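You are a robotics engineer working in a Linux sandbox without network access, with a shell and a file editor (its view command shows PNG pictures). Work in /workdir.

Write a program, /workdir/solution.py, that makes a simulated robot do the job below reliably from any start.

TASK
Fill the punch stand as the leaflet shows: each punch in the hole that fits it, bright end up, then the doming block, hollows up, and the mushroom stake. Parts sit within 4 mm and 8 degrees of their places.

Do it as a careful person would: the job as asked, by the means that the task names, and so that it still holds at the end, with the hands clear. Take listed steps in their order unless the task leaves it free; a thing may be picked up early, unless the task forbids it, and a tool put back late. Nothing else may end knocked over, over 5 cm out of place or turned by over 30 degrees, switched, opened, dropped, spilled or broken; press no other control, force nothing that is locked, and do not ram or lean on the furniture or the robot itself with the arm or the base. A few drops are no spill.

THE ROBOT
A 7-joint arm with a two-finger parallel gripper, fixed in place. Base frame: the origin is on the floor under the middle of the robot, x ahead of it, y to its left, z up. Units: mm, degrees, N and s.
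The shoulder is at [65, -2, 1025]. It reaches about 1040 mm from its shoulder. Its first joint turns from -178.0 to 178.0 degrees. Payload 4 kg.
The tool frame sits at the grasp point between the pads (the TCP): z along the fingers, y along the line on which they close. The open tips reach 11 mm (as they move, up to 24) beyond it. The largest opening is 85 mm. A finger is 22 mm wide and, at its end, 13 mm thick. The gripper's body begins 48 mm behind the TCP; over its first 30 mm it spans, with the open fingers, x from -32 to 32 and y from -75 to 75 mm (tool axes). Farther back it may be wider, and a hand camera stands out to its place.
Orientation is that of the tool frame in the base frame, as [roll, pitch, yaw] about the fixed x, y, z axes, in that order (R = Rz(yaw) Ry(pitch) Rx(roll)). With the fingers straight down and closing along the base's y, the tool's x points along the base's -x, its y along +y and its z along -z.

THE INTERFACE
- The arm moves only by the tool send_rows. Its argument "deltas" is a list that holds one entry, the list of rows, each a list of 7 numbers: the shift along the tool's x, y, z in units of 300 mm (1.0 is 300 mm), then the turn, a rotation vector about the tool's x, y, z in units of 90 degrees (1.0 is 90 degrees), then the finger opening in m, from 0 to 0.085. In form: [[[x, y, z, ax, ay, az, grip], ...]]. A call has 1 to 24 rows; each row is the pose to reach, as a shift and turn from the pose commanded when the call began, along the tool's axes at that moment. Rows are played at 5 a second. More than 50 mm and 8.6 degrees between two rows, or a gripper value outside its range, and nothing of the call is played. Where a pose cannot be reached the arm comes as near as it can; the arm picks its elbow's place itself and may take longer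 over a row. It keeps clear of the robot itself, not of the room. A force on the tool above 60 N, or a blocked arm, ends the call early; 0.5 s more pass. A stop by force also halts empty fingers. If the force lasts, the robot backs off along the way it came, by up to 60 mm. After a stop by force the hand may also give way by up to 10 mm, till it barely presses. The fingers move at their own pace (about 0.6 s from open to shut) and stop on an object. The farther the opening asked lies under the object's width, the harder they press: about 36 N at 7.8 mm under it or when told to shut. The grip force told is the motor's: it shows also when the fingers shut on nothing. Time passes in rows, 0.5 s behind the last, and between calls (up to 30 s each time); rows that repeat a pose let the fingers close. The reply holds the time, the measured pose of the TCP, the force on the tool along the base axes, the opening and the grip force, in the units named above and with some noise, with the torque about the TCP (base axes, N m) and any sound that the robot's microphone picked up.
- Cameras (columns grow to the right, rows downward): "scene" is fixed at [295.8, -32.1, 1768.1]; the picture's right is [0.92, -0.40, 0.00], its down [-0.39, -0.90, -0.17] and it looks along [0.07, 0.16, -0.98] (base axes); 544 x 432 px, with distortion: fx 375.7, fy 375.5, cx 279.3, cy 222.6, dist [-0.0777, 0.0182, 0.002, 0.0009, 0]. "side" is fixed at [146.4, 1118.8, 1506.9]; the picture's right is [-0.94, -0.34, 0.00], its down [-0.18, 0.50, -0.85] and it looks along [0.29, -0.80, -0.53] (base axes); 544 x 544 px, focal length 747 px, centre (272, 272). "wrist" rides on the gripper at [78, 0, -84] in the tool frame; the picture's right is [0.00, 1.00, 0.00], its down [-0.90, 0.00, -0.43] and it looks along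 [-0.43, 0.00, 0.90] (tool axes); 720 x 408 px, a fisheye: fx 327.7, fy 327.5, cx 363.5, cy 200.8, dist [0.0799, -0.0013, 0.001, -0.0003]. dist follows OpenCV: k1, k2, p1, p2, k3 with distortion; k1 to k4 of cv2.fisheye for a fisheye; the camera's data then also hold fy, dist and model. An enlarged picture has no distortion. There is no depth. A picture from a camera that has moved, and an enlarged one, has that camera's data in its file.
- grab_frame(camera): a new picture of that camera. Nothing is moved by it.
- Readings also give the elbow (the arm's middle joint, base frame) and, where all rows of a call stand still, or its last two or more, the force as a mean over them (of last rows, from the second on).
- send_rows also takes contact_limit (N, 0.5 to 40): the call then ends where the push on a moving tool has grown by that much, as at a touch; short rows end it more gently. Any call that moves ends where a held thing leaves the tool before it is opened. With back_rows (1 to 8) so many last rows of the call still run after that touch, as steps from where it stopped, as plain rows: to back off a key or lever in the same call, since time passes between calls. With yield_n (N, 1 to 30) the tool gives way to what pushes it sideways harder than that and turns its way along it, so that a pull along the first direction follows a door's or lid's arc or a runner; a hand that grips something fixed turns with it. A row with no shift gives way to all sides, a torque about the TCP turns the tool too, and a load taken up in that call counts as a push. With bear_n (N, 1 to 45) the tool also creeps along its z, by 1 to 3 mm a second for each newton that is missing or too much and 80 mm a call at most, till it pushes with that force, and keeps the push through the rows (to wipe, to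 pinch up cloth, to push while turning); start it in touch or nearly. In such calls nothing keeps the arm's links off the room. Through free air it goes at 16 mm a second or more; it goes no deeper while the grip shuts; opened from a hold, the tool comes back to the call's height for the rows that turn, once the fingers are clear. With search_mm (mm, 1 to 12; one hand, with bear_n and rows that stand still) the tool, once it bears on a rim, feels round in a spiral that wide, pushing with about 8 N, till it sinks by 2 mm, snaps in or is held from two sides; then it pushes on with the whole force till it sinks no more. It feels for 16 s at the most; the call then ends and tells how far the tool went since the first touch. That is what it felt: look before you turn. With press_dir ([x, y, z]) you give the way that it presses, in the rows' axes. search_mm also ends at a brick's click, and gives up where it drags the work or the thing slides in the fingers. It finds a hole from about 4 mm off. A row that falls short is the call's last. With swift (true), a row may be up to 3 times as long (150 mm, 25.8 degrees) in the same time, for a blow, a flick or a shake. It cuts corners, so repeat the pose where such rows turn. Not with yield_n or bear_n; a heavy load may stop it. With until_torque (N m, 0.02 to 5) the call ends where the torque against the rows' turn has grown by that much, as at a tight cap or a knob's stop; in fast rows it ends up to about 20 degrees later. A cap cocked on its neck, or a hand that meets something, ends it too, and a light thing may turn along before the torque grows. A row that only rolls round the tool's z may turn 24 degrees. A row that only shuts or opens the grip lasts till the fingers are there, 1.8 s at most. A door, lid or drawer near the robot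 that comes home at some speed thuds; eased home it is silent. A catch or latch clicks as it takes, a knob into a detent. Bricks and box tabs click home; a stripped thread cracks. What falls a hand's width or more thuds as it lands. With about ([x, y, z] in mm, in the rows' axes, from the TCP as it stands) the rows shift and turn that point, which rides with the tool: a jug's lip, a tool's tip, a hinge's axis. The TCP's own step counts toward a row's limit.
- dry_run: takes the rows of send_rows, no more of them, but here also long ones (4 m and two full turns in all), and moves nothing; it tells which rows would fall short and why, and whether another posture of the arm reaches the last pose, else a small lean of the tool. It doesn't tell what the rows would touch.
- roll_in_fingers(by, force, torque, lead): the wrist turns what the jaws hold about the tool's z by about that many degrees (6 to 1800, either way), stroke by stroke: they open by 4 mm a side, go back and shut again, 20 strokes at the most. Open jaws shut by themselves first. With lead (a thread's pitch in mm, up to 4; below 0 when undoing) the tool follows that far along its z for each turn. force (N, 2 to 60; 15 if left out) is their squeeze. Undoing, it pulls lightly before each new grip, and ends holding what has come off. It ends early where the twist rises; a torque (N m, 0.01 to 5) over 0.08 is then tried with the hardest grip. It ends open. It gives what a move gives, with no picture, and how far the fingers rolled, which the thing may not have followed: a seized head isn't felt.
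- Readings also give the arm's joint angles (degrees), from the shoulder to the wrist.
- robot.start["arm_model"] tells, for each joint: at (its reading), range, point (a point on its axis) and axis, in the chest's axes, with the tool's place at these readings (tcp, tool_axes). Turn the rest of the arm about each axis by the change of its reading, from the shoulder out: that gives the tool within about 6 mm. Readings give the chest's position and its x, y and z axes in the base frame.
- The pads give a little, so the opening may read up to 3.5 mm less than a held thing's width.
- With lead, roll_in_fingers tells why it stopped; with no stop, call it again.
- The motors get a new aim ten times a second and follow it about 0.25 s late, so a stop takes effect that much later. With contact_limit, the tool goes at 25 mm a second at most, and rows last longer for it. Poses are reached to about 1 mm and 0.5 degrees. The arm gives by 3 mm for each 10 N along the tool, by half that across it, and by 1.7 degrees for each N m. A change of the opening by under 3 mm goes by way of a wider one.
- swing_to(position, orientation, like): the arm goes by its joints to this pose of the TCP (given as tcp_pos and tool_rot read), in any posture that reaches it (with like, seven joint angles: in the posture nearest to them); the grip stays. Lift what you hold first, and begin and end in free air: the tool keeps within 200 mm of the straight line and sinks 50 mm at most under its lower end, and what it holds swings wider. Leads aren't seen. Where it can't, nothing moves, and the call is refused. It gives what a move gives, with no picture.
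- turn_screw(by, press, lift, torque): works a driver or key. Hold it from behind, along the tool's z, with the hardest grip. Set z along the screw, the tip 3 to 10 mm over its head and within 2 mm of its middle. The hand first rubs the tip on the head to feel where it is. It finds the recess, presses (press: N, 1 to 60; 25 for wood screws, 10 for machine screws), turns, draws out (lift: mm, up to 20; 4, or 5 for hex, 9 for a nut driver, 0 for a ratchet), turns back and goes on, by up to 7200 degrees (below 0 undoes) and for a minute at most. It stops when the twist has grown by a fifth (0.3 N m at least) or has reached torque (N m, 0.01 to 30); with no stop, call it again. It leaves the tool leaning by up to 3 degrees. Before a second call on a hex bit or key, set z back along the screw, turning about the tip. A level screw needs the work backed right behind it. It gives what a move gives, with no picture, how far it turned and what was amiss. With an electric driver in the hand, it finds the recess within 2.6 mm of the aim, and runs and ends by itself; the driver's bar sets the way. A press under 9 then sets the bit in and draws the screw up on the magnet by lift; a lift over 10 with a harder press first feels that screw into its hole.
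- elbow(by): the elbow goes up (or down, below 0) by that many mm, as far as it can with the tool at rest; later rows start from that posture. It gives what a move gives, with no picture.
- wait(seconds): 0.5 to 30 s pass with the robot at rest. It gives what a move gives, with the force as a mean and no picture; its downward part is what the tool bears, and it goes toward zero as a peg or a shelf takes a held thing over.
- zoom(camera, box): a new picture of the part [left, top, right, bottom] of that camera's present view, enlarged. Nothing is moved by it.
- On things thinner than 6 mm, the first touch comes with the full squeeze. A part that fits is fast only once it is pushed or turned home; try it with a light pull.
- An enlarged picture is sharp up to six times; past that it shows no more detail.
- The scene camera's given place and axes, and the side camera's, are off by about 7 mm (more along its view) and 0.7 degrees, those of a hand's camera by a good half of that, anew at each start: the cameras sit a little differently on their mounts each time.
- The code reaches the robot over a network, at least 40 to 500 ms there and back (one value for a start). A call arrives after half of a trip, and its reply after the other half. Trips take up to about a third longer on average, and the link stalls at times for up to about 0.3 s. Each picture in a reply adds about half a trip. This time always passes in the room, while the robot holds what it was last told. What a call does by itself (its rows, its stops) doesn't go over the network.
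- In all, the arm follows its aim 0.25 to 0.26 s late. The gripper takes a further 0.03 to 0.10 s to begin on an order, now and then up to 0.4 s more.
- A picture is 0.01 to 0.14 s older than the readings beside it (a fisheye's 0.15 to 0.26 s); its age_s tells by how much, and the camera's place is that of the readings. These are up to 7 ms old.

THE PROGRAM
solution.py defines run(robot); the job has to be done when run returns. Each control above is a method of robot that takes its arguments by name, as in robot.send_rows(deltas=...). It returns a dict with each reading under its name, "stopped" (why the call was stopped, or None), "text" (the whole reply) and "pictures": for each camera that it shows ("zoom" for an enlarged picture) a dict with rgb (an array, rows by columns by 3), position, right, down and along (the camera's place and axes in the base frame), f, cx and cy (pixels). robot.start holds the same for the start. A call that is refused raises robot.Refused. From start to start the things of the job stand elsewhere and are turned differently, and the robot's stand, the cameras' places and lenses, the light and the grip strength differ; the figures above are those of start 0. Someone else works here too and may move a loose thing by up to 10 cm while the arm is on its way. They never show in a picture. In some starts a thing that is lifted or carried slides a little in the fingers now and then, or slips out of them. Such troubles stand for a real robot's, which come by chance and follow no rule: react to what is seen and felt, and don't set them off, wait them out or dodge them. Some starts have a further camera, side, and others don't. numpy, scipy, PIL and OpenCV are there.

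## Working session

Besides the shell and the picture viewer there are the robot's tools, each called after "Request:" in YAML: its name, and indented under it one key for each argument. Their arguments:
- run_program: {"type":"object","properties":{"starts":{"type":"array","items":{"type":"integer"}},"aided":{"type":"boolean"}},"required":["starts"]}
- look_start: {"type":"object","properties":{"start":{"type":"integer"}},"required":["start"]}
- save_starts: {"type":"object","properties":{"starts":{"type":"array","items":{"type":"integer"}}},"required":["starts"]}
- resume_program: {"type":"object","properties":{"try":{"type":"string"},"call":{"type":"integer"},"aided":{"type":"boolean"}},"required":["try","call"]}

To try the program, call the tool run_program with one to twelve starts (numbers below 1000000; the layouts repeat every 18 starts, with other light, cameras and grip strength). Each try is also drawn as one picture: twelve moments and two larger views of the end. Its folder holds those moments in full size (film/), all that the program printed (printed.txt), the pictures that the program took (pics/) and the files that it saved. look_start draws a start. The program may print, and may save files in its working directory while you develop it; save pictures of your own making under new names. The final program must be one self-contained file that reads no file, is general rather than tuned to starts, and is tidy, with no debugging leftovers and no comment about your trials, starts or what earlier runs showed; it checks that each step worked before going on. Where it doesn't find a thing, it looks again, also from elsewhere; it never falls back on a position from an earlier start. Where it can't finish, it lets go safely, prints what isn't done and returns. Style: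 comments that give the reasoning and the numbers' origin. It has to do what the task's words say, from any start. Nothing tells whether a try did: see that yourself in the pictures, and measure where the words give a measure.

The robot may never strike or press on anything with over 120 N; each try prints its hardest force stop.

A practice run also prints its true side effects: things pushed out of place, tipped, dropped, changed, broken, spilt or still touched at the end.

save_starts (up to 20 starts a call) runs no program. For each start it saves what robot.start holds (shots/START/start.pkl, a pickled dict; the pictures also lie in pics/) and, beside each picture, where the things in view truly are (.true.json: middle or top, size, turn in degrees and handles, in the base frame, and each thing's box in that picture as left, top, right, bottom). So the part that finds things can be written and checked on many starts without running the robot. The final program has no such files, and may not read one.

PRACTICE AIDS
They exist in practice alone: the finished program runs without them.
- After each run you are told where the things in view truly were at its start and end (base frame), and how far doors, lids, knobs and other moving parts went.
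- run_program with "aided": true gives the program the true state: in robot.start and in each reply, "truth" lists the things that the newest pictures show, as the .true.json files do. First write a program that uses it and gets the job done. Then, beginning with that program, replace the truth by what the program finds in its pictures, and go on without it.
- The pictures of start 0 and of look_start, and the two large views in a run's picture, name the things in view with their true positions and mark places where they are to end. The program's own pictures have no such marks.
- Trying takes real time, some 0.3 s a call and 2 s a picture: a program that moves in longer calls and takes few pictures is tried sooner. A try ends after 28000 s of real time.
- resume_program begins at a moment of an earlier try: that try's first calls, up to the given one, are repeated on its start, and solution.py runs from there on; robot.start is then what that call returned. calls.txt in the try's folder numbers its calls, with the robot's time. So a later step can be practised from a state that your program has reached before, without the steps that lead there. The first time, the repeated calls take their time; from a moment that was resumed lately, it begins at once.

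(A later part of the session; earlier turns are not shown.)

```bash
cd /workdir; mkdir -p v; python3 -c "
import pickle,json,cv2,numpy as np
ims=[];ims2=[];ims3=[]
for i in range(18):
    s=pickle.load(open(f'shots/{i}/start.pkl','rb'))
    print(i,s['tcp_pos'],s['tool_rot'],s['joint angles'],s['chest position'],list(s['pictures']))
    for c,p in s['pictures'].items(): print('   ',c,p['position'],p['along'],p['f'],p['cx'],p['cy'],p.get('dist'),p['rgb'].shape)
    ims.append(s['pictures']['scene']['rgb'])
    ims2.append(s['pictures']['side']['rgb'])
    ims3.append(s['pictures']['wrist']['rgb'])
for k in range(3):
    g=np.vstack([np.hstack(ims[k*6+r*3:k*6+r*3+3]) for r in range(2)])
    cv2.imwrite(f'v/scene{k}.png',g[...,::-1])
    g=np.vstack([np.hstack(ims2[k*6+r*3:k*6+r*3+3]) for r in range(2)])
    cv2.imwrite(f'v/side{k}.png',g[...,::-1])
"
python3 -c "
import json
for i in range(18):
    d={}
    for c in ['scene','side','wrist']:
        for t in json.load(open(f'/workdir/shots/{i}/pics/000_{c}.true.json'))['things']: d[t['name']]=t
    print('---',i)
    for n,t in sorted(d.items()): print('  ',n,t['centre'],t['size'],t['yaw'],t['tilt'],t['foot_top_z'])
"
```

```text
0 [191.1, 387.1, 1053.9] [-180.0, 0.0, -180.0] [70.7, 14.1, -0.6, 88.7, 0.1, 77.2, 108.8] [0.1, -0.1, 1024.8] ['scene', 'wrist', 'side']
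    scene [ 295.8  -32.1 1768.1] [ 0.0685  0.1584 -0.985 ] 375.7 279.3 222.6 [-0.0777  0.0182  0.002   0.0009  0.    ] (432, 544, 3)
    wrist [ 113.8  387.3 1137.7] [ 4.301e-01 -8.000e-04 -9.028e-01] 327.7 363.5 200.8 [ 0.0799 -0.0013  0.001  -0.0003] (408, 720, 3)
    side [ 146.4 1118.8 1506.9] [ 0.2906 -0.7954 -0.5319] 747.3 272.0 272.0 None (544, 544, 3)
1 [454.1, -72.4, 1048.8] [-180.0, 0.0, 180.0] [12.5, 13.7, 29.7, 91.7, -6.9, 76.4, -161.9] [-0.0, -0.1, 1024.8] ['scene', 'wrist', 'side']
    scene [ 342.3  495.7 1718.4] [ 0.1143 -0.2887 -0.9506] 388.5 279.3 222.6 [-0.0777  0.0182  0.002   0.0009  0.    ] (432, 544, 3)
    wrist [ 377.2  -72.4 1133. ] [ 4.316e-01  8.000e-04 -9.020e-01] 327.7 363.5 200.8 [ 0.0799 -0.0013  0.001  -0.0003] (408, 720, 3)
    side [-288.4 1011.6 2064.3] [ 0.4503 -0.5111 -0.7321] 747.3 272.0 272.0 None (544, 544, 3)
2 [245.3, 371.0, 1023.9] [-180.0, 0.0, 180.0] [63.5, 15.8, 0.3, 91.9, -0.1, 72.2, 116.9] [-0.2, -0.1, 1025.0] ['scene', 'wrist', 'side']
    scene [ 351.3  -14.5 1749.9] [ 0.1289  0.1928 -0.9727] 387.0 279.3 222.6 [-0.0777  0.0182  0.002   0.0009  0.    ] (432, 544, 3)
    wrist [ 168.5  370.7 1108.3] [ 4.299e-01  8.000e-04 -9.028e-01] 327.7 363.5 200.8 [ 0.0799 -0.0013  0.001  -0.0003] (408, 720, 3)
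    side [ 281.5 -524.8 1388.3] [ 0.3046  0.7308 -0.6108] 591.1 272.0 272.0 None (544, 544, 3)
3 [189.1, 325.4, 1093.4] [180.0, 0.0, 180.0] [68.1, 5.2, 0.0, 92.3, 0.0, 82.5, 111.9] [-0.0, 0.1, 1024.7] ['scene', 'wrist', 'side']
    scene [ 275.9  -85.6 1772.1] [ 0.0914  0.1702 -0.9812] 388.6 279.3 222.6 [-0.0777  0.0182  0.002   0.0009  0.    ] (432, 544, 3)
    wrist [ 112.1  325.1 1177.5] [ 4.296e-01  9.000e-04 -9.030e-01] 327.7 363.5 200.8 [ 0.0799 -0.0013  0.001  -0.0003] (408, 720, 3)
    side [  15.7 1226.5 1954. ] [ 0.2578 -0.7014 -0.6645] 747.3 272.0 272.0 None (544, 544, 3)
4 [409.8, 268.0, 1017.4] [180.0, 0.0, 180.0] [26.3, 20.5, -15.6, 87.5, 5.7, 72.8, 137.4] [-0.2, -0.0, 1024.8] ['scene', 'wrist', 'side']
    scene [ 614.3  291.3 2129.4] [-0.2182  0.027  -0.9755] 547.9 279.3 222.6 [-0.0777  0.0182  0.002   0.0009  0.    ] (432, 544, 3)
    wrist [ 332.7  267.9 1101.8] [ 0.4311  0.0011 -0.9023] 327.7 363.5 200.8 [ 0.0799 -0.0013  0.001  -0.0003] (408, 720, 3)
    side [  82.5  924.9 1475.1] [ 0.2987 -0.6559 -0.6933] 568.2 272.0 272.0 None (544, 544, 3)
5 [430.5, 82.8, 1107.8] [180.0, 0.0, -180.0] [-38.2, 23.3, -75.5, 83.7, 22.5, 90.2, 143.9] [-0.1, -0.0, 1025.0] ['scene', 'wrist', 'side']
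    scene [ 739.3  249.  1742.7] [-0.3188 -0.1485 -0.9361] 461.1 279.3 222.6 [-0.0777  0.0182  0.002   0.0009  0.    ] (432, 544, 3)
    wrist [ 353.6   83.2 1192. ] [ 0.4302  0.0021 -0.9027] 327.7 363.5 200.8 [ 0.0799 -0.0013  0.001  -0.0003] (408, 720, 3)
    side [ -64.2  641.3 1848.2] [ 0.4161 -0.4491 -0.7907] 747.3 272.0 272.0 None (544, 544, 3)
6 [426.8, 32.4, 1098.1] [-180.0, 0.1, -180.0] [-50.3, 27.8, -86.4, 87.1, 27.7, 90.8, 144.8] [-0.1, 0.0, 1024.8] ['scene', 'wrist', 'side']
    scene [ 363.   527.4 1712.8] [ 0.1055 -0.278  -0.9548] 432.4 279.3 222.6 [-0.0777  0.0182  0.002   0.0009  0.    ] (432, 544, 3)
    wrist [ 350.    32.1 1182.3] [ 0.4314  0.0012 -0.9022] 327.7 363.5 200.8 [ 0.0799 -0.0013  0.001  -0.0003] (408, 720, 3)
    side [ 153.5 1108.  1656.3] [ 0.2773 -0.7127 -0.6444] 747.3 272.0 272.0 None (544, 544, 3)
7 [480.8, 253.4, 1011.8] [180.0, 0.0, 180.0] [15.2, 28.9, -25.8, 77.7, 12.5, 76.2, 138.8] [-0.1, -0.2, 1024.9] ['scene', 'wrist', 'side']
    scene [ 633.5   99.9 1782.9] [-0.1104  0.0368 -0.9932] 427.1 279.3 222.6 [-0.0777  0.0182  0.002   0.0009  0.    ] (432, 544, 3)
    wrist [ 404.1  253.  1096.3] [ 0.431   0.0022 -0.9023] 327.7 363.5 200.8 [ 0.0799 -0.0013  0.001  -0.0003] (408, 720, 3)
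    side [ 248.5 -741.8 1722.6] [ 0.2319  0.6528 -0.7211] 747.3 272.0 272.0 None (544, 544, 3)
8 [447.4, 106.7, 1108.0] [-180.0, 0.1, 180.0] [-27.9, 22.9, -65.6, 80.0, 20.8, 90.1, 144.2] [0.0, -0.1, 1025.1] ['scene', 'wrist', 'side']
    scene [ 406.6 -184.  1731.2] [ 0.206   0.2194 -0.9537] 463.1 279.3 222.6 [-0.0777  0.0182  0.002   0.0009  0.    ] (432, 544, 3)
    wrist [ 370.5  106.7 1192.1] [ 4.312e-01  5.000e-04 -9.022e-01] 327.7 363.5 200.8 [ 0.0799 -0.0013  0.001  -0.0003] (408, 720, 3)
    side [ 438.3  831.9 1373.6] [ 0.1791 -0.7825 -0.5964] 644.9 272.0 272.0 None (544, 544, 3)
9 [341.5, 307.9, 1061.2] [180.0, 0.0, 180.0] [47.3, 14.9, 0.0, 86.2, -0.1, 78.8, 132.7] [0.0, -0.1, 1024.6] ['scene', 'wrist', 'side']
    scene [ 181.   -30.7 1756.7] [ 0.2726  0.096  -0.9573] 448.0 279.3 222.6 [-0.0777  0.0182  0.002   0.0009  0.    ] (432, 544, 3)
    wrist [ 264.5  307.8 1145.2] [ 4.310e-01  9.000e-04 -9.023e-01] 327.7 363.5 200.8 [ 0.0799 -0.0013  0.001  -0.0003] (408, 720, 3)
    side [ 145.7 -615.3 1395.8] [ 0.313   0.7263 -0.612 ] 631.6 272.0 272.0 None (544, 544, 3)
10 [426.9, 8.0, 1092.4] [-180.0, 0.0, -180.0] [121.1, -35.7, 79.2, 91.4, 35.2, 95.1, 139.2] [-0.0, 0.1, 1024.7] ['scene', 'wrist', 'side']
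    scene [ 468.    99.3 1748.3] [-0.0272  0.2026 -0.9789] 366.9 279.3 222.6 [-0.0777  0.0182  0.002   0.0009  0.    ] (432, 544, 3)
    wrist [ 350.1    8.  1176.6] [ 0.4299  0.0022 -0.9029] 327.7 363.5 200.8 [ 0.0799 -0.0013  0.001  -0.0003] (408, 720, 3)
    side [-207.1  276.5 1355.6] [ 0.8282  0.0229 -0.5599] 502.9 272.0 272.0 None (544, 544, 3)
11 [196.2, 451.8, 1037.3] [-180.0, 0.0, -180.0] [73.7, 23.0, 1.0, 79.0, -0.4, 78.0, 107.3] [0.1, 0.0, 1024.9] ['scene', 'wrist', 'side']
    scene [ 138.   280.3 1731.2] [ 0.3851 -0.0054 -0.9228] 506.2 279.3 222.6 [-0.0777  0.0182  0.002   0.0009  0.    ] (432, 544, 3)
    wrist [ 119.5  451.9 1121.6] [ 4.302e-01  2.000e-04 -9.028e-01] 327.7 363.5 200.8 [ 0.0799 -0.0013  0.001  -0.0003] (408, 720, 3)
    side [ 209.1 -404.7 1428.3] [ 0.2994  0.6961 -0.6525] 605.8 272.0 272.0 None (544, 544, 3)
12 [485.1, 141.2, 1055.1] [-180.0, 0.0, -180.0] [-11.5, 25.8, -46.9, 80.1, 18.7, 82.1, 145.0] [-0.1, 0.1, 1024.5] ['scene', 'wrist', 'side']
    scene [ 388.8  153.  1772.2] [ 0.1307 -0.0547 -0.9899] 425.6 279.3 222.6 [-0.0777  0.0182  0.002   0.0009  0.    ] (432, 544, 3)
    wrist [ 408.5  140.9 1139.2] [ 0.4301 -0.0031 -0.9027] 327.7 363.5 200.8 [ 0.0799 -0.0013  0.001  -0.0003] (408, 720, 3)
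    side [ 117.9  821.2 1798. ] [ 0.3185 -0.5766 -0.7524] 747.3 272.0 272.0 None (544, 544, 3)
13 [459.2, -24.5, 1101.9] [-180.0, 0.1, 180.0] [124.0, -41.1, 79.4, 84.3, 41.2, 101.1, 141.7] [-0.0, -0.0, 1024.8] ['scene', 'wrist', 'side']
    scene [ 278.2  307.8 1784.8] [ 0.0661 -0.0612 -0.9959] 384.1 279.3 222.6 [-0.0777  0.0182  0.002   0.0009  0.    ] (432, 544, 3)
    wrist [ 382.6  -24.3 1186. ] [ 0.4314 -0.0011 -0.9021] 327.7 363.5 200.8 [ 0.0799 -0.0013  0.001  -0.0003] (408, 720, 3)
    side [-179.5 1135.9 2145.2] [ 0.3349 -0.5505 -0.7647] 747.3 272.0 272.0 None (544, 544, 3)
14 [485.8, -243.4, 1020.0] [180.0, 0.0, 180.0] [-8.0, 28.2, 35.9, 78.4, -16.4, 78.5, -136.1] [0.2, -0.0, 1024.8] ['scene', 'wrist', 'side']
    scene [ 548.8 -378.7 1785.3] [-0.0556  0.2726 -0.9605] 429.6 279.3 222.6 [-0.0777  0.0182  0.002   0.0009  0.    ] (432, 544, 3)
    wrist [ 408.9 -243.5 1104.2] [ 0.4286 -0.001  -0.9035] 327.7 363.5 200.8 [ 0.0799 -0.0013  0.001  -0.0003] (408, 720, 3)
    side [ 710.9  361.  1596.8] [-0.1723 -0.525  -0.8335] 557.2 272.0 272.0 None (544, 544, 3)
15 [543.2, -16.7, 1012.0] [180.0, 0.0, -179.9] [19.5, 27.4, 34.6, 81.0, -15.6, 76.4, -164.3] [0.1, 0.0, 1024.8] ['scene', 'wrist', 'side']
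    scene [  51.    77.1 2069. ] [ 0.3058  0.0502 -0.9508] 547.9 279.3 222.6 [-0.0777  0.0182  0.002   0.0009  0.    ] (432, 544, 3)
    wrist [ 466.3  -17.1 1096.5] [ 4.307e-01  8.000e-04 -9.025e-01] 327.7 363.5 200.8 [ 0.0799 -0.0013  0.001  -0.0003] (408, 720, 3)
    side [ 209.   631.5 1557.5] [ 0.2249 -0.5781 -0.7844] 591.2 272.0 272.0 None (544, 544, 3)
16 [523.3, -146.9, 1006.8] [-180.0, 0.0, -179.9] [7.7, 29.2, 41.5, 81.3, -19.4, 76.8, -145.4] [0.1, 0.0, 1024.9] ['scene', 'wrist', 'side']
    scene [ 302.   312.1 1739.4] [ 0.1616 -0.2217 -0.9616] 396.1 279.3 222.6 [-0.0777  0.0182  0.002   0.0009  0.    ] (432, 544, 3)
    wrist [ 446.2 -147.  1091. ] [ 0.4309 -0.0011 -0.9024] 327.7 363.5 200.8 [ 0.0799 -0.0013  0.001  -0.0003] (408, 720, 3)
    side [-145.5  878.2 2164.4] [ 0.4122 -0.4644 -0.7838] 747.3 272.0 272.0 None (544, 544, 3)
17 [407.2, 108.3, 1075.8] [180.0, 0.0, -180.0] [-38.9, 26.3, -83.6, 91.4, 26.2, 85.9, 134.0] [-0.0, 0.2, 1024.7] ['scene', 'wrist', 'side']
    scene [ 649.4    5.  1765.8] [-0.2489  0.047  -0.9674] 433.1 279.3 222.6 [-0.0777  0.0182  0.002   0.0009  0.    ] (432, 544, 3)
    wrist [ 330.2  108.5 1160.2] [ 0.4309  0.     -0.9025] 327.7 363.5 200.8 [ 0.0799 -0.0013  0.001  -0.0003] (408, 720, 3)
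    side [ 115.2 -614.8 1848.6] [ 0.3065  0.4922 -0.8148] 747.3 272.0 272.0 None (544, 544, 3)
--- 0
   big doming punch [439.0, -131.0, 769.0] [26.0, 26.0, 98.0] 90.0 90 [754.0, 784.0]
   broad planisher [452.0, 333.0, 763.0] [22.0, 9.0, 90.0] -90.0 90 [759.0, 768.0]
   doming block [653.0, 399.0, 758.0] [50.0, 50.0, 26.0] -82.0 0 [745.0, 771.0]
   medium doming punch [457.0, 427.0, 767.0] [21.0, 21.0, 92.0] -90.0 90 [755.0, 779.0]
   mushroom stake [597.0, -128.0, 791.0] [42.0, 42.0, 85.0] -90.0 0 [749.0, 834.0]
   narrow liner [445.0, 381.0, 763.0] [9.0, 9.0, 85.0] 90.0 90 [759.0, 768.0]
   slim planisher [450.0, -177.0, 762.0] [16.0, 7.0, 85.0] -90.0 90 [759.0, 766.0]
   small doming punch [439.0, -226.0, 765.0] [17.0, 17.0, 88.0] 90.0 90 [755.0, 775.0]
   tiny doming punch [453.0, 284.0, 764.0] [13.0, 13.0, 85.0] -90.0 90 [756.0, 772.0]
   wide liner [452.0, -81.0, 765.0] [13.0, 13.0, 90.0] -90.0 90 [759.0, 772.0]
--- 1
   big doming punch [489.0, -31.0, 769.0] [26.0, 26.0, 98.0] 90.0 90 [754.0, 784.0]
   broad planisher [502.0, 433.0, 763.0] [22.0, 9.0, 90.0] -90.0 90 [759.0, 768.0]
   doming block [408.0, 412.0, 758.0] [50.0, 50.0, 26.0] 79.0 0 [745.0, 771.0]
   green work board [552.0, 202.0, 749.0] [740.0, 370.0, 39.0] -90.0 0 [730.0, 769.0]
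   medium doming punch [507.0, 528.0, 767.0] [21.0, 21.0, 92.0] -90.0 90 [755.0, 779.0]
   mushroom stake [647.0, -28.0, 791.0] [42.0, 42.0, 85.0] -90.0 0 [749.0, 834.0]
   narrow liner [494.0, 481.0, 763.0] [9.0, 9.0, 85.0] 90.0 90 [759.0, 768.0]
   punch stand [527.0, 202.0, 767.0] [244.0, 184.0, 45.0] -90.0 0 [745.0, 790.0]
   slim planisher [500.0, -77.0, 762.0] [16.0, 7.0, 85.0] -90.0 90 [759.0, 766.0]
   small doming punch [489.0, -126.0, 765.0] [17.0, 17.0, 88.0] 90.0 90 [755.0, 775.0]
   tiny doming punch [503.0, 384.0, 764.0] [13.0, 13.0, 85.0] -90.0 90 [756.0, 772.0]
   wide liner [502.0, 19.0, 765.0] [13.0, 13.0, 90.0] -90.0 90 [759.0, 772.0]
--- 2
   big doming punch [539.0, -81.0, 769.0] [26.0, 26.0, 98.0] 90.0 90 [754.0, 784.0]
   broad planisher [552.0, 383.0, 763.0] [22.0, 9.0, 90.0] -90.0 90 [759.0, 768.0]
   doming block [728.0, 360.0, 758.0] [50.0, 50.0, 26.0] -42.0 0 [745.0, 771.0]
   medium doming punch [557.0, 478.0, 767.0] [21.0, 21.0, 92.0] -90.0 90 [755.0, 779.0]
   mushroom stake [697.0, -78.0, 791.0] [42.0, 42.0, 85.0] -90.0 0 [749.0, 834.0]
   narrow liner [544.0, 431.0, 763.0] [9.0, 9.0, 85.0] 90.0 90 [759.0, 768.0]
   slim planisher [550.0, -127.0, 762.0] [16.0, 7.0, 85.0] -90.0 90 [759.0, 766.0]
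   small doming punch [539.0, -176.0, 765.0] [17.0, 17.0, 88.0] 90.0 90 [755.0, 775.0]
   tiny doming punch [553.0, 334.0, 764.0] [13.0, 13.0, 85.0] -90.0 90 [756.0, 772.0]
   wide liner [552.0, -31.0, 765.0] [13.0, 13.0, 90.0] -90.0 90 [759.0, 772.0]
--- 3
   big doming punch [439.0, -181.0, 769.0] [26.0, 26.0, 98.0] 90.0 90 [754.0, 784.0]
   broad planisher [452.0, 283.0, 763.0] [22.0, 9.0, 90.0] -90.0 90 [759.0, 768.0]
   doming block [348.0, 334.0, 758.0] [50.0, 50.0, 26.0] 166.0 0 [745.0, 771.0]
   medium doming punch [457.0, 378.0, 767.0] [21.0, 21.0, 92.0] -90.0 90 [755.0, 779.0]
   mushroom stake [597.0, -178.0, 791.0] [42.0, 42.0, 85.0] -90.0 0 [749.0, 834.0]
   narrow liner [444.0, 331.0, 763.0] [9.0, 9.0, 85.0] 90.0 90 [759.0, 768.0]
   slim planisher [450.0, -227.0, 762.0] [16.0, 7.0, 85.0] -90.0 90 [759.0, 766.0]
   small doming punch [439.0, -276.0, 765.0] [17.0, 17.0, 88.0] 90.0 90 [755.0, 775.0]
   tiny doming punch [453.0, 234.0, 764.0] [13.0, 13.0, 85.0] -90.0 90 [756.0, 772.0]
   wide liner [452.0, -131.0, 765.0] [13.0, 13.0, 90.0] -90.0 90 [759.0, 772.0]
--- 4
   big doming punch [339.0, 69.0, 769.0] [26.0, 26.0, 98.0] 90.0 90 [754.0, 784.0]
   broad planisher [352.0, 533.0, 763.0] [22.0, 9.0, 90.0] -90.0 90 [759.0, 768.0]
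   doming block [555.0, 588.0, 758.0] [50.0, 50.0, 26.0] 72.0 0 [745.0, 771.0]
   green work board [402.0, 302.0, 749.0] [740.0, 370.0, 39.0] -90.0 0 [730.0, 769.0]
   leaflet [717.0, 336.0, 863.0] [420.0, 193.0, 265.0] -93.0 0 [730.0, 995.0]
   medium doming punch [357.0, 628.0, 767.0] [21.0, 21.0, 92.0] -90.0 90 [755.0, 779.0]
   mushroom stake [497.0, 72.0, 791.0] [42.0, 42.0, 85.0] -90.0 0 [749.0, 834.0]
   narrow liner [344.0, 581.0, 763.0] [9.0, 9.0, 85.0] 90.0 90 [759.0, 768.0]
   punch stand [377.0, 302.0, 767.0] [244.0, 184.0, 45.0] -90.0 0 [745.0, 790.0]
   slim planisher [349.0, 23.0, 762.0] [16.0, 7.0, 85.0] -90.0 90 [759.0, 766.0]
   small doming punch [339.0, -26.0, 765.0] [17.0, 17.0, 88.0] 90.0 90 [755.0, 775.0]
   tiny doming punch [353.0, 484.0, 764.0] [13.0, 13.0, 85.0] -90.0 90 [756.0, 772.0]
   wide liner [352.0, 119.0, 765.0] [13.0, 13.0, 90.0] -90.0 90 [759.0, 772.0]
--- 5
   big doming punch [489.0, -131.0, 769.0] [26.0, 26.0, 98.0] 90.0 90 [754.0, 784.0]
   broad planisher [502.0, 333.0, 763.0] [22.0, 9.0, 90.0] -90.0 90 [759.0, 768.0]
   doming block [707.0, 159.0, 758.0] [50.0, 50.0, 26.0] -156.0 0 [745.0, 771.0]
   green work board [552.0, 102.0, 749.0] [740.0, 370.0, 39.0] -90.0 0 [730.0, 769.0]
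   medium doming punch [507.0, 428.0, 767.0] [21.0, 21.0, 92.0] -90.0 90 [755.0, 779.0]
   mushroom stake [647.0, -128.0, 791.0] [42.0, 42.0, 85.0] -90.0 0 [749.0, 834.0]
   narrow liner [494.0, 381.0, 763.0] [9.0, 9.0, 85.0] 90.0 90 [759.0, 768.0]
   punch stand [527.0, 102.0, 767.0] [244.0, 184.0, 45.0] -90.0 0 [745.0, 790.0]
   slim planisher [500.0, -177.0, 762.0] [16.0, 7.0, 85.0] -90.0 90 [759.0, 766.0]
   small doming punch [489.0, -226.0, 765.0] [17.0, 17.0, 88.0] 90.0 90 [755.0, 775.0]
   tiny doming punch [503.0, 284.0, 764.0] [13.0, 13.0, 85.0] -90.0 90 [756.0, 772.0]
   wide liner [502.0, -81.0, 765.0] [13.0, 13.0, 90.0] -90.0 90 [759.0, 772.0]
--- 6
   big doming punch [489.0, -31.0, 769.0] [26.0, 26.0, 98.0] 90.0 90 [754.0, 784.0]
   broad planisher [502.0, 433.0, 763.0] [22.0, 9.0, 90.0] -90.0 90 [759.0, 768.0]
   doming block [630.0, 545.0, 758.0] [50.0, 50.0, 26.0] -85.0 0 [745.0, 771.0]
   green work board [552.0, 202.0, 749.0] [740.0, 370.0, 39.0] -90.0 0 [730.0, 769.0]
   medium doming punch [507.0, 528.0, 767.0] [21.0, 21.0, 92.0] -90.0 90 [755.0, 779.0]
   mushroom stake [647.0, -28.0, 791.0] [42.0, 42.0, 85.0] -90.0 0 [749.0, 834.0]
   narrow liner [494.0, 481.0, 763.0] [9.0, 9.0, 85.0] 90.0 90 [759.0, 768.0]
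   punch stand [527.0, 202.0, 767.0] [244.0, 184.0, 45.0] -90.0 0 [745.0, 790.0]
   slim planisher [500.0, -77.0, 762.0] [16.0, 7.0, 85.0] -90.0 90 [759.0, 766.0]
   small doming punch [489.0, -126.0, 765.0] [17.0, 17.0, 88.0] 90.0 90 [755.0, 775.0]
   tiny doming punch [503.0, 384.0, 764.0] [13.0, 13.0, 85.0] -90.0 90 [756.0, 772.0]
   wide liner [502.0, 19.0, 765.0] [13.0, 13.0, 90.0] -90.0 90 [759.0, 772.0]
--- 7
   big doming punch [539.0, -131.0, 769.0] [26.0, 26.0, 98.0] 90.0 90 [754.0, 784.0]
   blue name plate [567.0, 605.0, 766.0] [70.0, 4.0, 64.0] -90.0 0 [734.0, 798.0]
   broad planisher [552.0, 333.0, 763.0] [22.0, 9.0, 90.0] -90.0 90 [759.0, 768.0]
   doming block [724.0, 421.0, 758.0] [50.0, 50.0, 26.0] -38.0 0 [745.0, 771.0]
   green work board [602.0, 102.0, 749.0] [740.0, 370.0, 39.0] -90.0 0 [730.0, 769.0]
   medium doming punch [557.0, 428.0, 767.0] [21.0, 21.0, 92.0] -90.0 90 [755.0, 779.0]
   mushroom stake [697.0, -128.0, 791.0] [42.0, 42.0, 85.0] -90.0 0 [749.0, 834.0]
   narrow liner [544.0, 381.0, 763.0] [9.0, 9.0, 85.0] 90.0 90 [759.0, 768.0]
   punch stand [577.0, 102.0, 767.0] [244.0, 184.0, 45.0] -90.0 0 [745.0, 790.0]
   red name plate [615.0, 605.0, 766.0] [70.0, 4.0, 64.0] -90.0 0 [734.0, 798.0]
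   slim planisher [550.0, -177.0, 762.0] [16.0, 7.0, 85.0] -90.0 90 [759.0, 766.0]
   small doming punch [539.0, -226.0, 765.0] [17.0, 17.0, 88.0] 90.0 90 [755.0, 775.0]
   tiny doming punch [553.0, 284.0, 764.0] [13.0, 13.0, 85.0] -90.0 90 [756.0, 772.0]
   wide liner [552.0, -81.0, 765.0] [13.0, 13.0, 90.0] -90.0 90 [759.0, 772.0]
--- 8
   big doming punch [589.0, -131.0, 769.0] [26.0, 26.0, 98.0] 90.0 90 [754.0, 784.0]
   broad planisher [602.0, 333.0, 763.0] [22.0, 9.0, 90.0] -90.0 90 [759.0, 768.0]
   doming block [758.0, 372.0, 758.0] [50.0, 50.0, 26.0] 9.0 0 [745.0, 771.0]
   green work board [652.0, 102.0, 749.0] [740.0, 370.0, 39.0] -90.0 0 [730.0, 769.0]
   medium doming punch [607.0, 427.0, 767.0] [21.0, 21.0, 92.0] -90.0 90 [755.0, 779.0]
   mushroom stake [747.0, -128.0, 791.0] [42.0, 42.0, 85.0] -90.0 0 [749.0, 834.0]
   narrow liner [595.0, 381.0, 763.0] [9.0, 9.0, 85.0] 90.0 90 [759.0, 768.0]
   punch stand [627.0, 102.0, 767.0] [244.0, 184.0, 45.0] -90.0 0 [745.0, 790.0]
   slim planisher [600.0, -177.0, 762.0] [16.0, 7.0, 85.0] -90.0 90 [759.0, 766.0]
   small doming punch [589.0, -226.0, 765.0] [17.0, 17.0, 88.0] 90.0 90 [755.0, 775.0]
   tiny doming punch [603.0, 284.0, 764.0] [13.0, 13.0, 85.0] -90.0 90 [756.0, 772.0]
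   wide liner [602.0, -81.0, 765.0] [13.0, 13.0, 90.0] -90.0 90 [759.0, 772.0]
--- 9
   big doming punch [439.0, -181.0, 769.0] [26.0, 26.0, 98.0] 90.0 90 [754.0, 784.0]
   blue name plate [467.0, 555.0, 766.0] [70.0, 4.0, 64.0] -90.0 0 [734.0, 798.0]
   broad planisher [452.0, 283.0, 763.0] [22.0, 9.0, 90.0] -90.0 90 [759.0, 768.0]
   doming block [598.0, 318.0, 758.0] [50.0, 50.0, 26.0] 83.0 0 [745.0, 771.0]
   green work board [502.0, 52.0, 749.0] [740.0, 370.0, 39.0] -90.0 0 [730.0, 769.0]
   medium doming punch [457.0, 378.0, 767.0] [21.0, 21.0, 92.0] -90.0 90 [755.0, 779.0]
   mushroom stake [597.0, -178.0, 791.0] [42.0, 42.0, 85.0] -90.0 0 [749.0, 834.0]
   narrow liner [444.0, 331.0, 763.0] [9.0, 9.0, 85.0] 90.0 90 [759.0, 768.0]
   plate block [515.0, 555.0, 740.0] [90.0, 140.0, 20.0] -90.0 0 [730.0, 750.0]
   punch stand [477.0, 52.0, 767.0] [244.0, 184.0, 45.0] -90.0 0 [745.0, 790.0]
   red name plate [515.0, 555.0, 766.0] [70.0, 4.0, 64.0] -90.0 0 [734.0, 798.0]
   slim planisher [450.0, -227.0, 762.0] [16.0, 7.0, 85.0] -90.0 90 [759.0, 766.0]
   small doming punch [439.0, -276.0, 765.0] [17.0, 17.0, 88.0] 90.0 90 [755.0, 775.0]
   tiny doming punch [453.0, 234.0, 764.0] [13.0, 13.0, 85.0] -90.0 90 [756.0, 772.0]
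   wide liner [452.0, -131.0, 765.0] [13.0, 13.0, 90.0] -90.0 90 [759.0, 772.0]
   yellow name plate [563.0, 555.0, 766.0] [70.0, 4.0, 64.0] -90.0 0 [734.0, 798.0]
--- 10
   big doming punch [686.0, 147.0, 769.0] [26.0, 26.0, 98.0] 135.0 90 [754.0, 784.0]
   broad planisher [367.0, 484.0, 763.0] [22.0, 9.0, 90.0] -45.0 90 [759.0, 768.0]
   doming block [502.0, 615.0, 758.0] [50.0, 50.0, 26.0] 158.0 0 [745.0, 771.0]
   medium doming punch [304.0, 555.0, 767.0] [21.0, 21.0, 92.0] -45.0 90 [755.0, 779.0]
   mushroom stake [795.0, 261.0, 791.0] [42.0, 42.0, 85.0] -45.0 0 [749.0, 834.0]
   narrow liner [328.0, 513.0, 763.0] [9.0, 9.0, 85.0] 135.0 90 [759.0, 768.0]
   slim planisher [726.0, 122.0, 762.0] [16.0, 7.0, 85.0] -45.0 90 [759.0, 766.0]
   small doming punch [753.0, 79.0, 765.0] [17.0, 17.0, 88.0] 135.0 90 [755.0, 775.0]
   tiny doming punch [402.0, 450.0, 764.0] [13.0, 13.0, 85.0] -45.0 90 [756.0, 772.0]
   wide liner [660.0, 192.0, 765.0] [13.0, 13.0, 90.0] -45.0 90 [759.0, 772.0]
--- 11
   big doming punch [439.0, 19.0, 769.0] [26.0, 26.0, 98.0] 90.0 90 [754.0, 784.0]
   broad planisher [452.0, 483.0, 763.0] [22.0, 9.0, 90.0] -90.0 90 [759.0, 768.0]
   doming block [551.0, 444.0, 758.0] [50.0, 50.0, 26.0] 138.0 0 [745.0, 771.0]
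   medium doming punch [457.0, 577.0, 767.0] [21.0, 21.0, 92.0] -90.0 90 [755.0, 779.0]
   mushroom stake [597.0, 22.0, 791.0] [42.0, 42.0, 85.0] -90.0 0 [749.0, 834.0]
   narrow liner [445.0, 531.0, 763.0] [9.0, 9.0, 85.0] 90.0 90 [759.0, 768.0]
   punch stand [477.0, 252.0, 767.0] [244.0, 184.0, 45.0] -90.0 0 [745.0, 790.0]
   slim planisher [450.0, -27.0, 762.0] [16.0, 7.0, 85.0] -90.0 90 [759.0, 766.0]
   small doming punch [439.0, -76.0, 765.0] [17.0, 17.0, 88.0] 90.0 90 [755.0, 775.0]
   tiny doming punch [453.0, 434.0, 764.0] [13.0, 13.0, 85.0] -90.0 90 [756.0, 772.0]
   wide liner [452.0, 69.0, 765.0] [13.0, 13.0, 90.0] -90.0 90 [759.0, 772.0]
--- 12
   big doming punch [539.0, -131.0, 769.0] [26.0, 26.0, 98.0] 90.0 90 [754.0, 784.0]
   broad planisher [552.0, 333.0, 763.0] [22.0, 9.0, 90.0] -90.0 90 [759.0, 768.0]
   doming block [658.0, 341.0, 758.0] [50.0, 50.0, 26.0] -20.0 0 [745.0, 771.0]
   green work board [602.0, 102.0, 749.0] [740.0, 370.0, 39.0] -90.0 0 [730.0, 769.0]
   medium doming punch [557.0, 428.0, 767.0] [21.0, 21.0, 92.0] -90.0 90 [755.0, 779.0]
   mushroom stake [697.0, -128.0, 791.0] [42.0, 42.0, 85.0] -90.0 0 [749.0, 834.0]
   narrow liner [544.0, 381.0, 763.0] [9.0, 9.0, 85.0] 90.0 90 [759.0, 768.0]
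   punch stand [577.0, 102.0, 767.0] [244.0, 184.0, 45.0] -90.0 0 [745.0, 790.0]
   slim planisher [550.0, -177.0, 762.0] [16.0, 7.0, 85.0] -90.0 90 [759.0, 766.0]
   small doming punch [539.0, -226.0, 765.0] [17.0, 17.0, 88.0] 90.0 90 [755.0, 775.0]
   tiny doming punch [553.0, 284.0, 764.0] [13.0, 13.0, 85.0] -90.0 90 [756.0, 772.0]
   wide liner [552.0, -81.0, 765.0] [13.0, 13.0, 90.0] -90.0 90 [759.0, 772.0]
--- 13
   big doming punch [389.0, -31.0, 769.0] [26.0, 26.0, 98.0] 90.0 90 [754.0, 784.0]
   broad planisher [402.0, 433.0, 763.0] [22.0, 9.0, 90.0] -90.0 90 [759.0, 768.0]
   doming block [459.0, 599.0, 743.0] [50.0, 50.0, 26.0] 5.0 0 [730.0, 756.0]
   green work board [452.0, 202.0, 749.0] [740.0, 370.0, 39.0] -90.0 0 [730.0, 769.0]
   medium doming punch [407.0, 528.0, 767.0] [21.0, 21.0, 92.0] -90.0 90 [755.0, 779.0]
   mushroom stake [547.0, -28.0, 791.0] [42.0, 42.0, 85.0] -90.0 0 [749.0, 834.0]
   narrow liner [394.0, 481.0, 763.0] [9.0, 9.0, 85.0] 90.0 90 [759.0, 768.0]
   punch stand [427.0, 202.0, 767.0] [244.0, 184.0, 45.0] -90.0 0 [745.0, 790.0]
   slim planisher [400.0, -77.0, 762.0] [16.0, 7.0, 85.0] -90.0 90 [759.0, 766.0]
   small doming punch [389.0, -126.0, 765.0] [17.0, 17.0, 88.0] 90.0 90 [755.0, 775.0]
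   tiny doming punch [403.0, 384.0, 764.0] [13.0, 13.0, 85.0] -90.0 90 [756.0, 772.0]
   wide liner [402.0, 19.0, 765.0] [13.0, 13.0, 90.0] -90.0 90 [759.0, 772.0]
--- 14
   big doming punch [359.0, -332.0, 769.0] [26.0, 26.0, 98.0] 45.0 90 [754.0, 784.0]
   broad planisher [697.0, -13.0, 763.0] [22.0, 9.0, 90.0] -135.0 90 [759.0, 768.0]
   doming block [609.0, -337.0, 758.0] [50.0, 50.0, 26.0] -138.0 0 [745.0, 771.0]
   green work board [569.0, -212.0, 749.0] [740.0, 370.0, 39.0] -135.0 0 [730.0, 769.0]
   leaflet [810.0, -411.0, 863.0] [420.0, 193.0, 265.0] -139.0 0 [730.0, 995.0]
   medium doming punch [767.0, 50.0, 767.0] [21.0, 21.0, 92.0] -135.0 90 [755.0, 779.0]
   mushroom stake [473.0, -442.0, 791.0] [42.0, 42.0, 85.0] -135.0 0 [749.0, 834.0]
   narrow liner [725.0, 26.0, 763.0] [9.0, 9.0, 85.0] 45.0 90 [759.0, 768.0]
   punch stand [551.0, -194.0, 767.0] [244.0, 184.0, 45.0] -135.0 0 [745.0, 790.0]
   slim planisher [334.0, -372.0, 762.0] [16.0, 7.0, 85.0] -135.0 90 [759.0, 766.0]
   small doming punch [292.0, -399.0, 765.0] [17.0, 17.0, 88.0] 45.0 90 [755.0, 775.0]
   tiny doming punch [663.0, -49.0, 764.0] [13.0, 13.0, 85.0] -135.0 90 [756.0, 772.0]
   wide liner [404.0, -306.0, 765.0] [13.0, 13.0, 90.0] -135.0 90 [759.0, 772.0]
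--- 15
   big doming punch [439.0, -131.0, 769.0] [26.0, 26.0, 98.0] 90.0 90 [754.0, 784.0]
   broad planisher [452.0, 333.0, 763.0] [22.0, 9.0, 90.0] -90.0 90 [759.0, 768.0]
   doming block [537.0, 273.0, 758.0] [50.0, 50.0, 26.0] 3.0 0 [745.0, 771.0]
   green work board [502.0, 102.0, 749.0] [740.0, 370.0, 39.0] -90.0 0 [730.0, 769.0]
   leaflet [810.0, 15.0, 863.0] [420.0, 193.0, 265.0] -89.0 0 [730.0, 995.0]
   medium doming punch [457.0, 428.0, 767.0] [21.0, 21.0, 92.0] -90.0 90 [755.0, 779.0]
   mushroom stake [597.0, -128.0, 791.0] [42.0, 42.0, 85.0] -90.0 0 [749.0, 834.0]
   narrow liner [444.0, 381.0, 763.0] [9.0, 9.0, 85.0] 90.0 90 [759.0, 768.0]
   punch stand [477.0, 102.0, 767.0] [244.0, 184.0, 45.0] -90.0 0 [745.0, 790.0]
   slim planisher [450.0, -177.0, 762.0] [16.0, 7.0, 85.0] -90.0 90 [759.0, 766.0]
   small doming punch [439.0, -226.0, 765.0] [17.0, 17.0, 88.0] 90.0 90 [755.0, 775.0]
   tiny doming punch [453.0, 284.0, 764.0] [13.0, 13.0, 85.0] -90.0 90 [756.0, 772.0]
   wide liner [452.0, -81.0, 765.0] [13.0, 13.0, 90.0] -90.0 90 [759.0, 772.0]
--- 16
   big doming punch [489.0, -181.0, 769.0] [26.0, 26.0, 98.0] 90.0 90 [754.0, 784.0]
   broad planisher [502.0, 283.0, 763.0] [22.0, 9.0, 90.0] -90.0 90 [759.0, 768.0]
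   doming block [720.0, 343.0, 758.0] [50.0, 50.0, 26.0] -94.0 0 [745.0, 771.0]
   green work board [552.0, 52.0, 749.0] [740.0, 370.0, 39.0] -90.0 0 [730.0, 769.0]
   leaflet [870.0, 15.0, 863.0] [420.0, 193.0, 265.0] -93.0 0 [730.0, 995.0]
   medium doming punch [507.0, 378.0, 767.0] [21.0, 21.0, 92.0] -90.0 90 [755.0, 779.0]
   mushroom stake [647.0, -178.0, 791.0] [42.0, 42.0, 85.0] -90.0 0 [749.0, 834.0]
   narrow liner [494.0, 331.0, 763.0] [9.0, 9.0, 85.0] 90.0 90 [759.0, 768.0]
   punch stand [527.0, 52.0, 767.0] [244.0, 184.0, 45.0] -90.0 0 [745.0, 790.0]
   slim planisher [500.0, -227.0, 762.0] [16.0, 7.0, 85.0] -90.0 90 [759.0, 766.0]
   small doming punch [489.0, -276.0, 765.0] [17.0, 17.0, 88.0] 90.0 90 [755.0, 775.0]
   tiny doming punch [503.0, 234.0, 764.0] [13.0, 13.0, 85.0] -90.0 90 [756.0, 772.0]
   wide liner [502.0, -131.0, 765.0] [13.0, 13.0, 90.0] -90.0 90 [759.0, 772.0]
--- 17
   big doming punch [439.0, -181.0, 769.0] [26.0, 26.0, 98.0] 90.0 90 [754.0, 784.0]
   broad planisher [452.0, 283.0, 763.0] [22.0, 9.0, 90.0] -90.0 90 [759.0, 768.0]
   doming block [472.0, 450.0, 743.0] [50.0, 50.0, 26.0] -1.0 0 [730.0, 756.0]
   green work board [502.0, 52.0, 749.0] [740.0, 370.0, 39.0] -90.0 0 [730.0, 769.0]
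   medium doming punch [457.0, 377.0, 767.0] [21.0, 21.0, 92.0] -90.0 90 [755.0, 779.0]
   mushroom stake [597.0, -178.0, 791.0] [42.0, 42.0, 85.0] -90.0 0 [749.0, 834.0]
   narrow liner [445.0, 331.0, 763.0] [9.0, 9.0, 85.0] 90.0 90 [759.0, 768.0]
   punch stand [477.0, 52.0, 767.0] [244.0, 184.0, 45.0] -90.0 0 [745.0, 790.0]
   slim planisher [450.0, -227.0, 762.0] [16.0, 7.0, 85.0] -90.0 90 [759.0, 766.0]
   small doming punch [439.0, -276.0, 765.0] [17.0, 17.0, 88.0] 90.0 90 [755.0, 775.0]
   tiny doming punch [453.0, 234.0, 764.0] [13.0, 13.0, 85.0] -90.0 90 [756.0, 772.0]
   wide liner [452.0, -131.0, 765.0] [13.0, 13.0, 90.0] -90.0 90 [759.0, 772.0]
```

View /workdir/v/scene0.png

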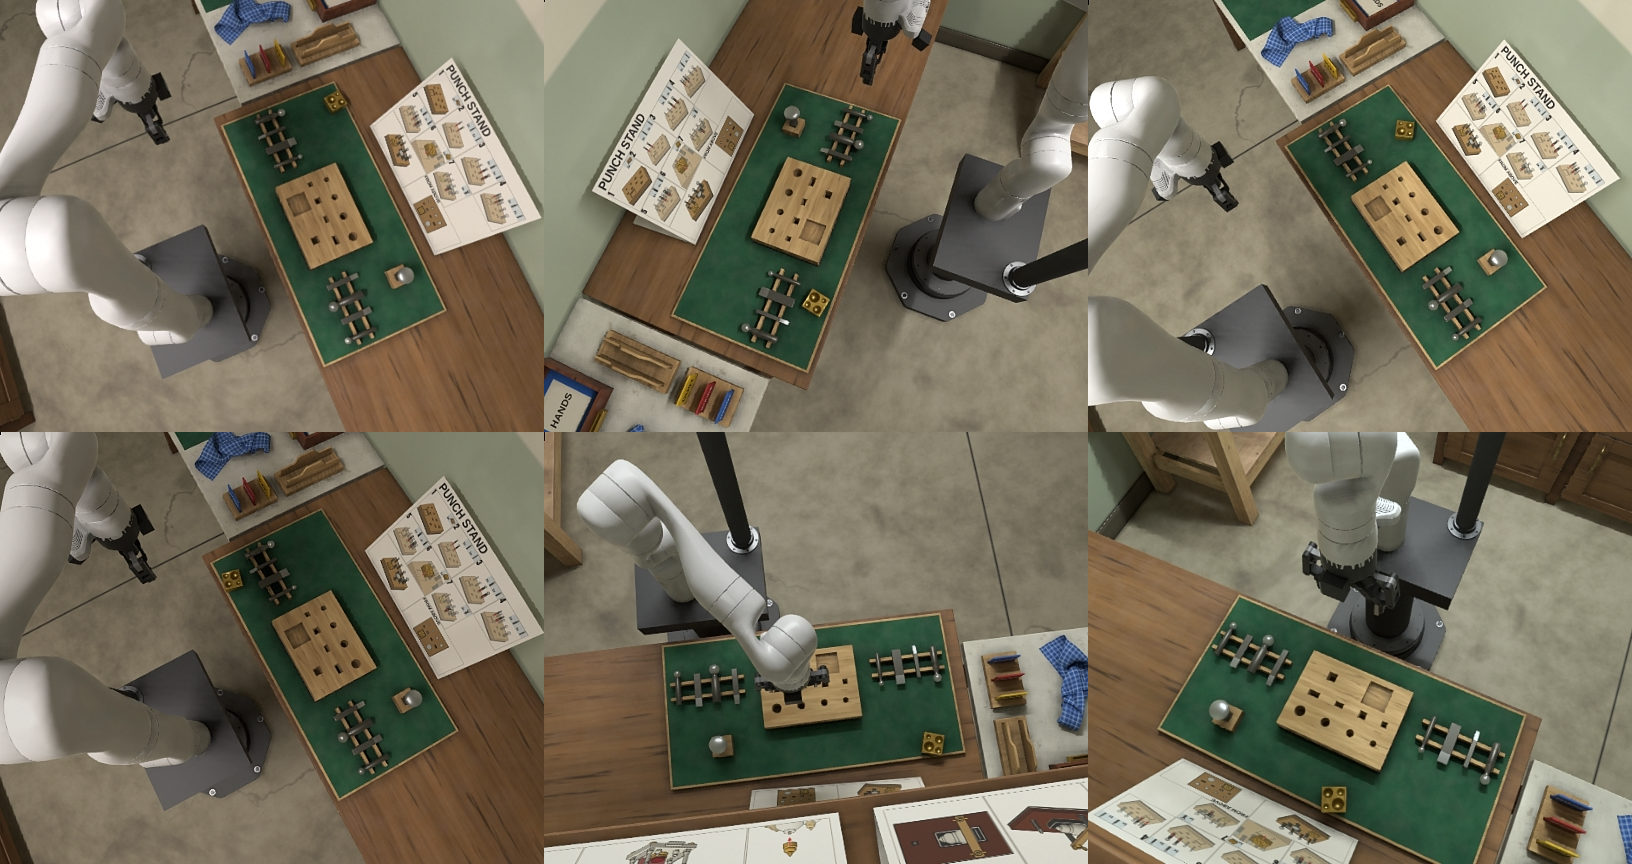

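View /workdir/v/scene1.png

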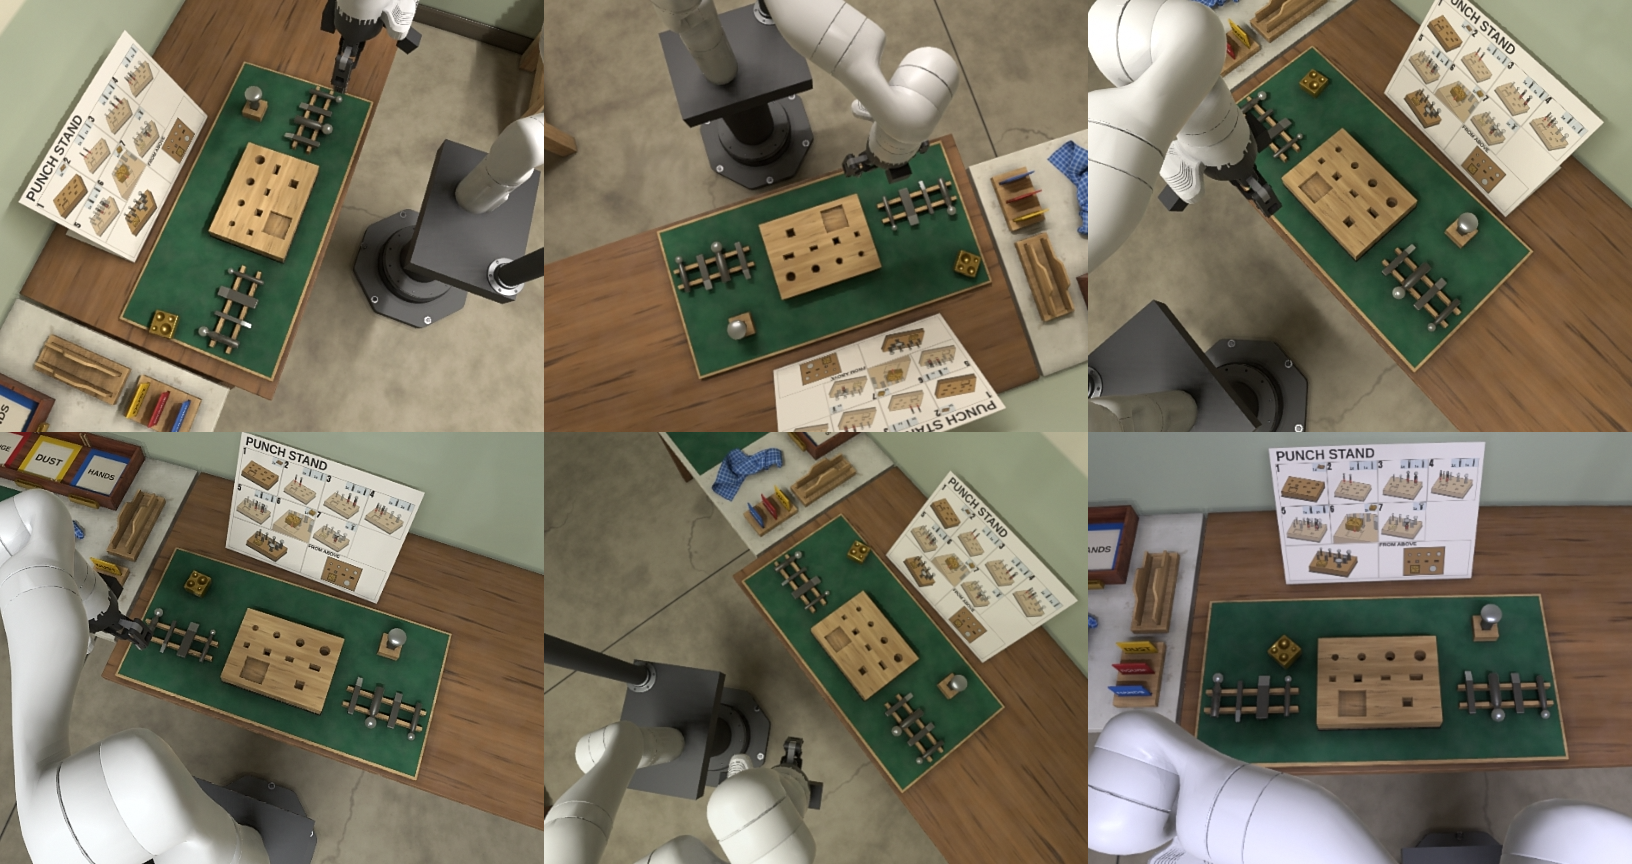

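View /workdir/v/scene2.png

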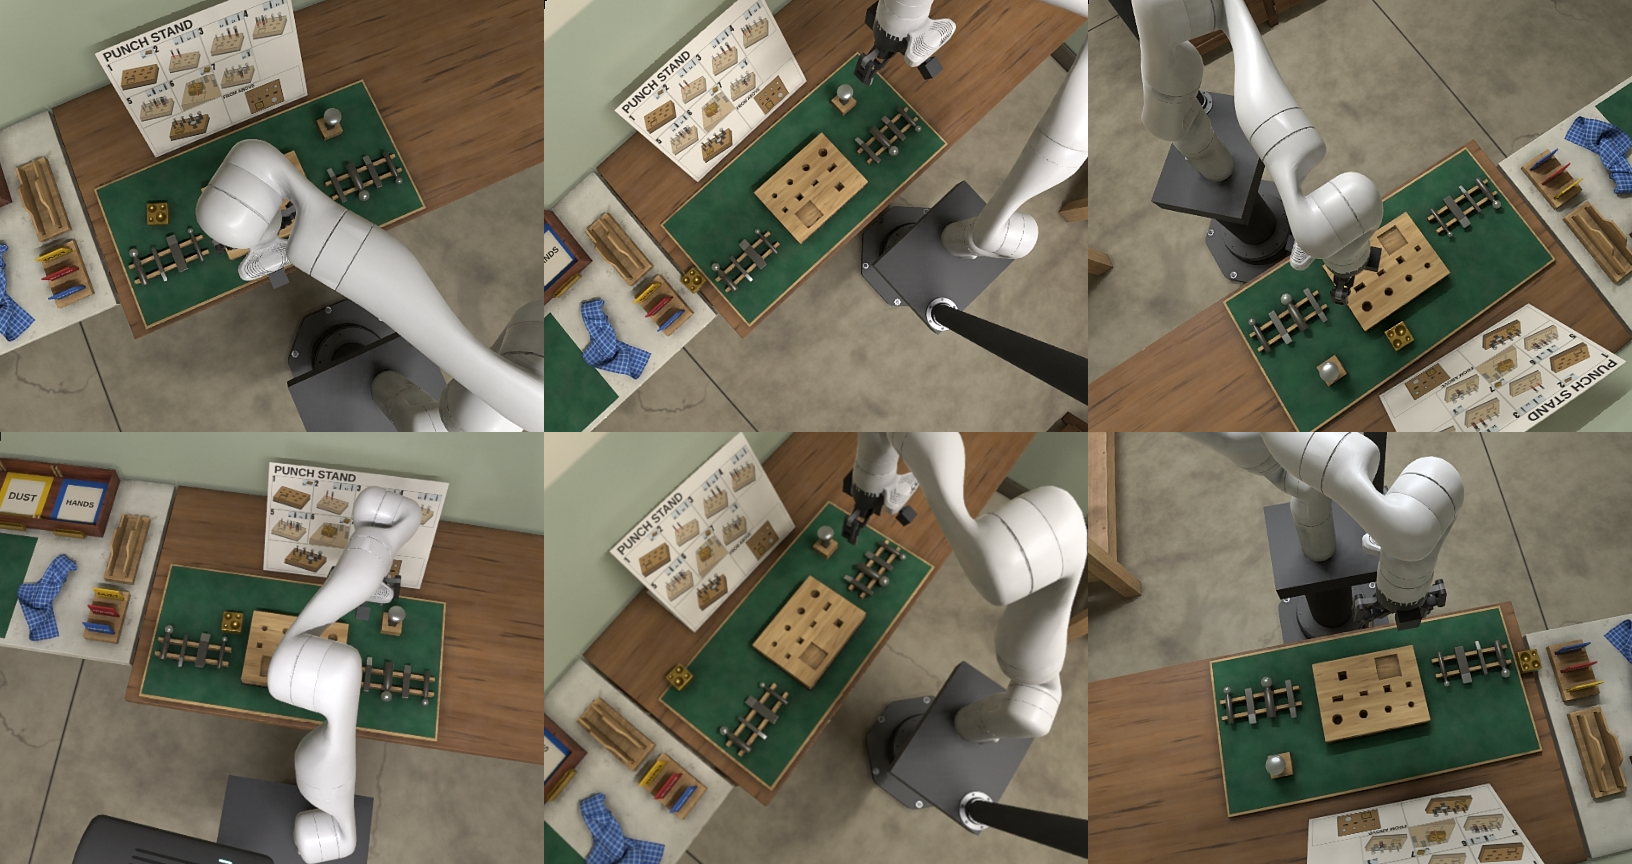

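```bash
cd /workdir; cat > solution.py <<'EOF'
import numpy as np, pickle
def run(robot):
    out={}
    def z(name,cam,box):
        r=robot.zoom(camera=cam,box=box)
        p=r['pictures']['zoom']
        print(name,{k:(v if k!='rgb' else v.shape) for k,v in p.items()})
        print(r['text'])
    z('leaf','scene',[175,5,405,160])
    z('leaf1','scene',[180,20,290,115])
    z('leaf2','scene',[280,20,400,115])
    z('leaf3','scene',[200,100,390,155])
    z('stand','scene',[220,190,365,305])
    z('L','scene',[105,225,220,305])
    z('R','scene',[360,225,475,305])
    z('M','scene',[370,160,440,220])
    z('B','scene',[165,190,230,245])
EOF
```

```text
(no output)
```

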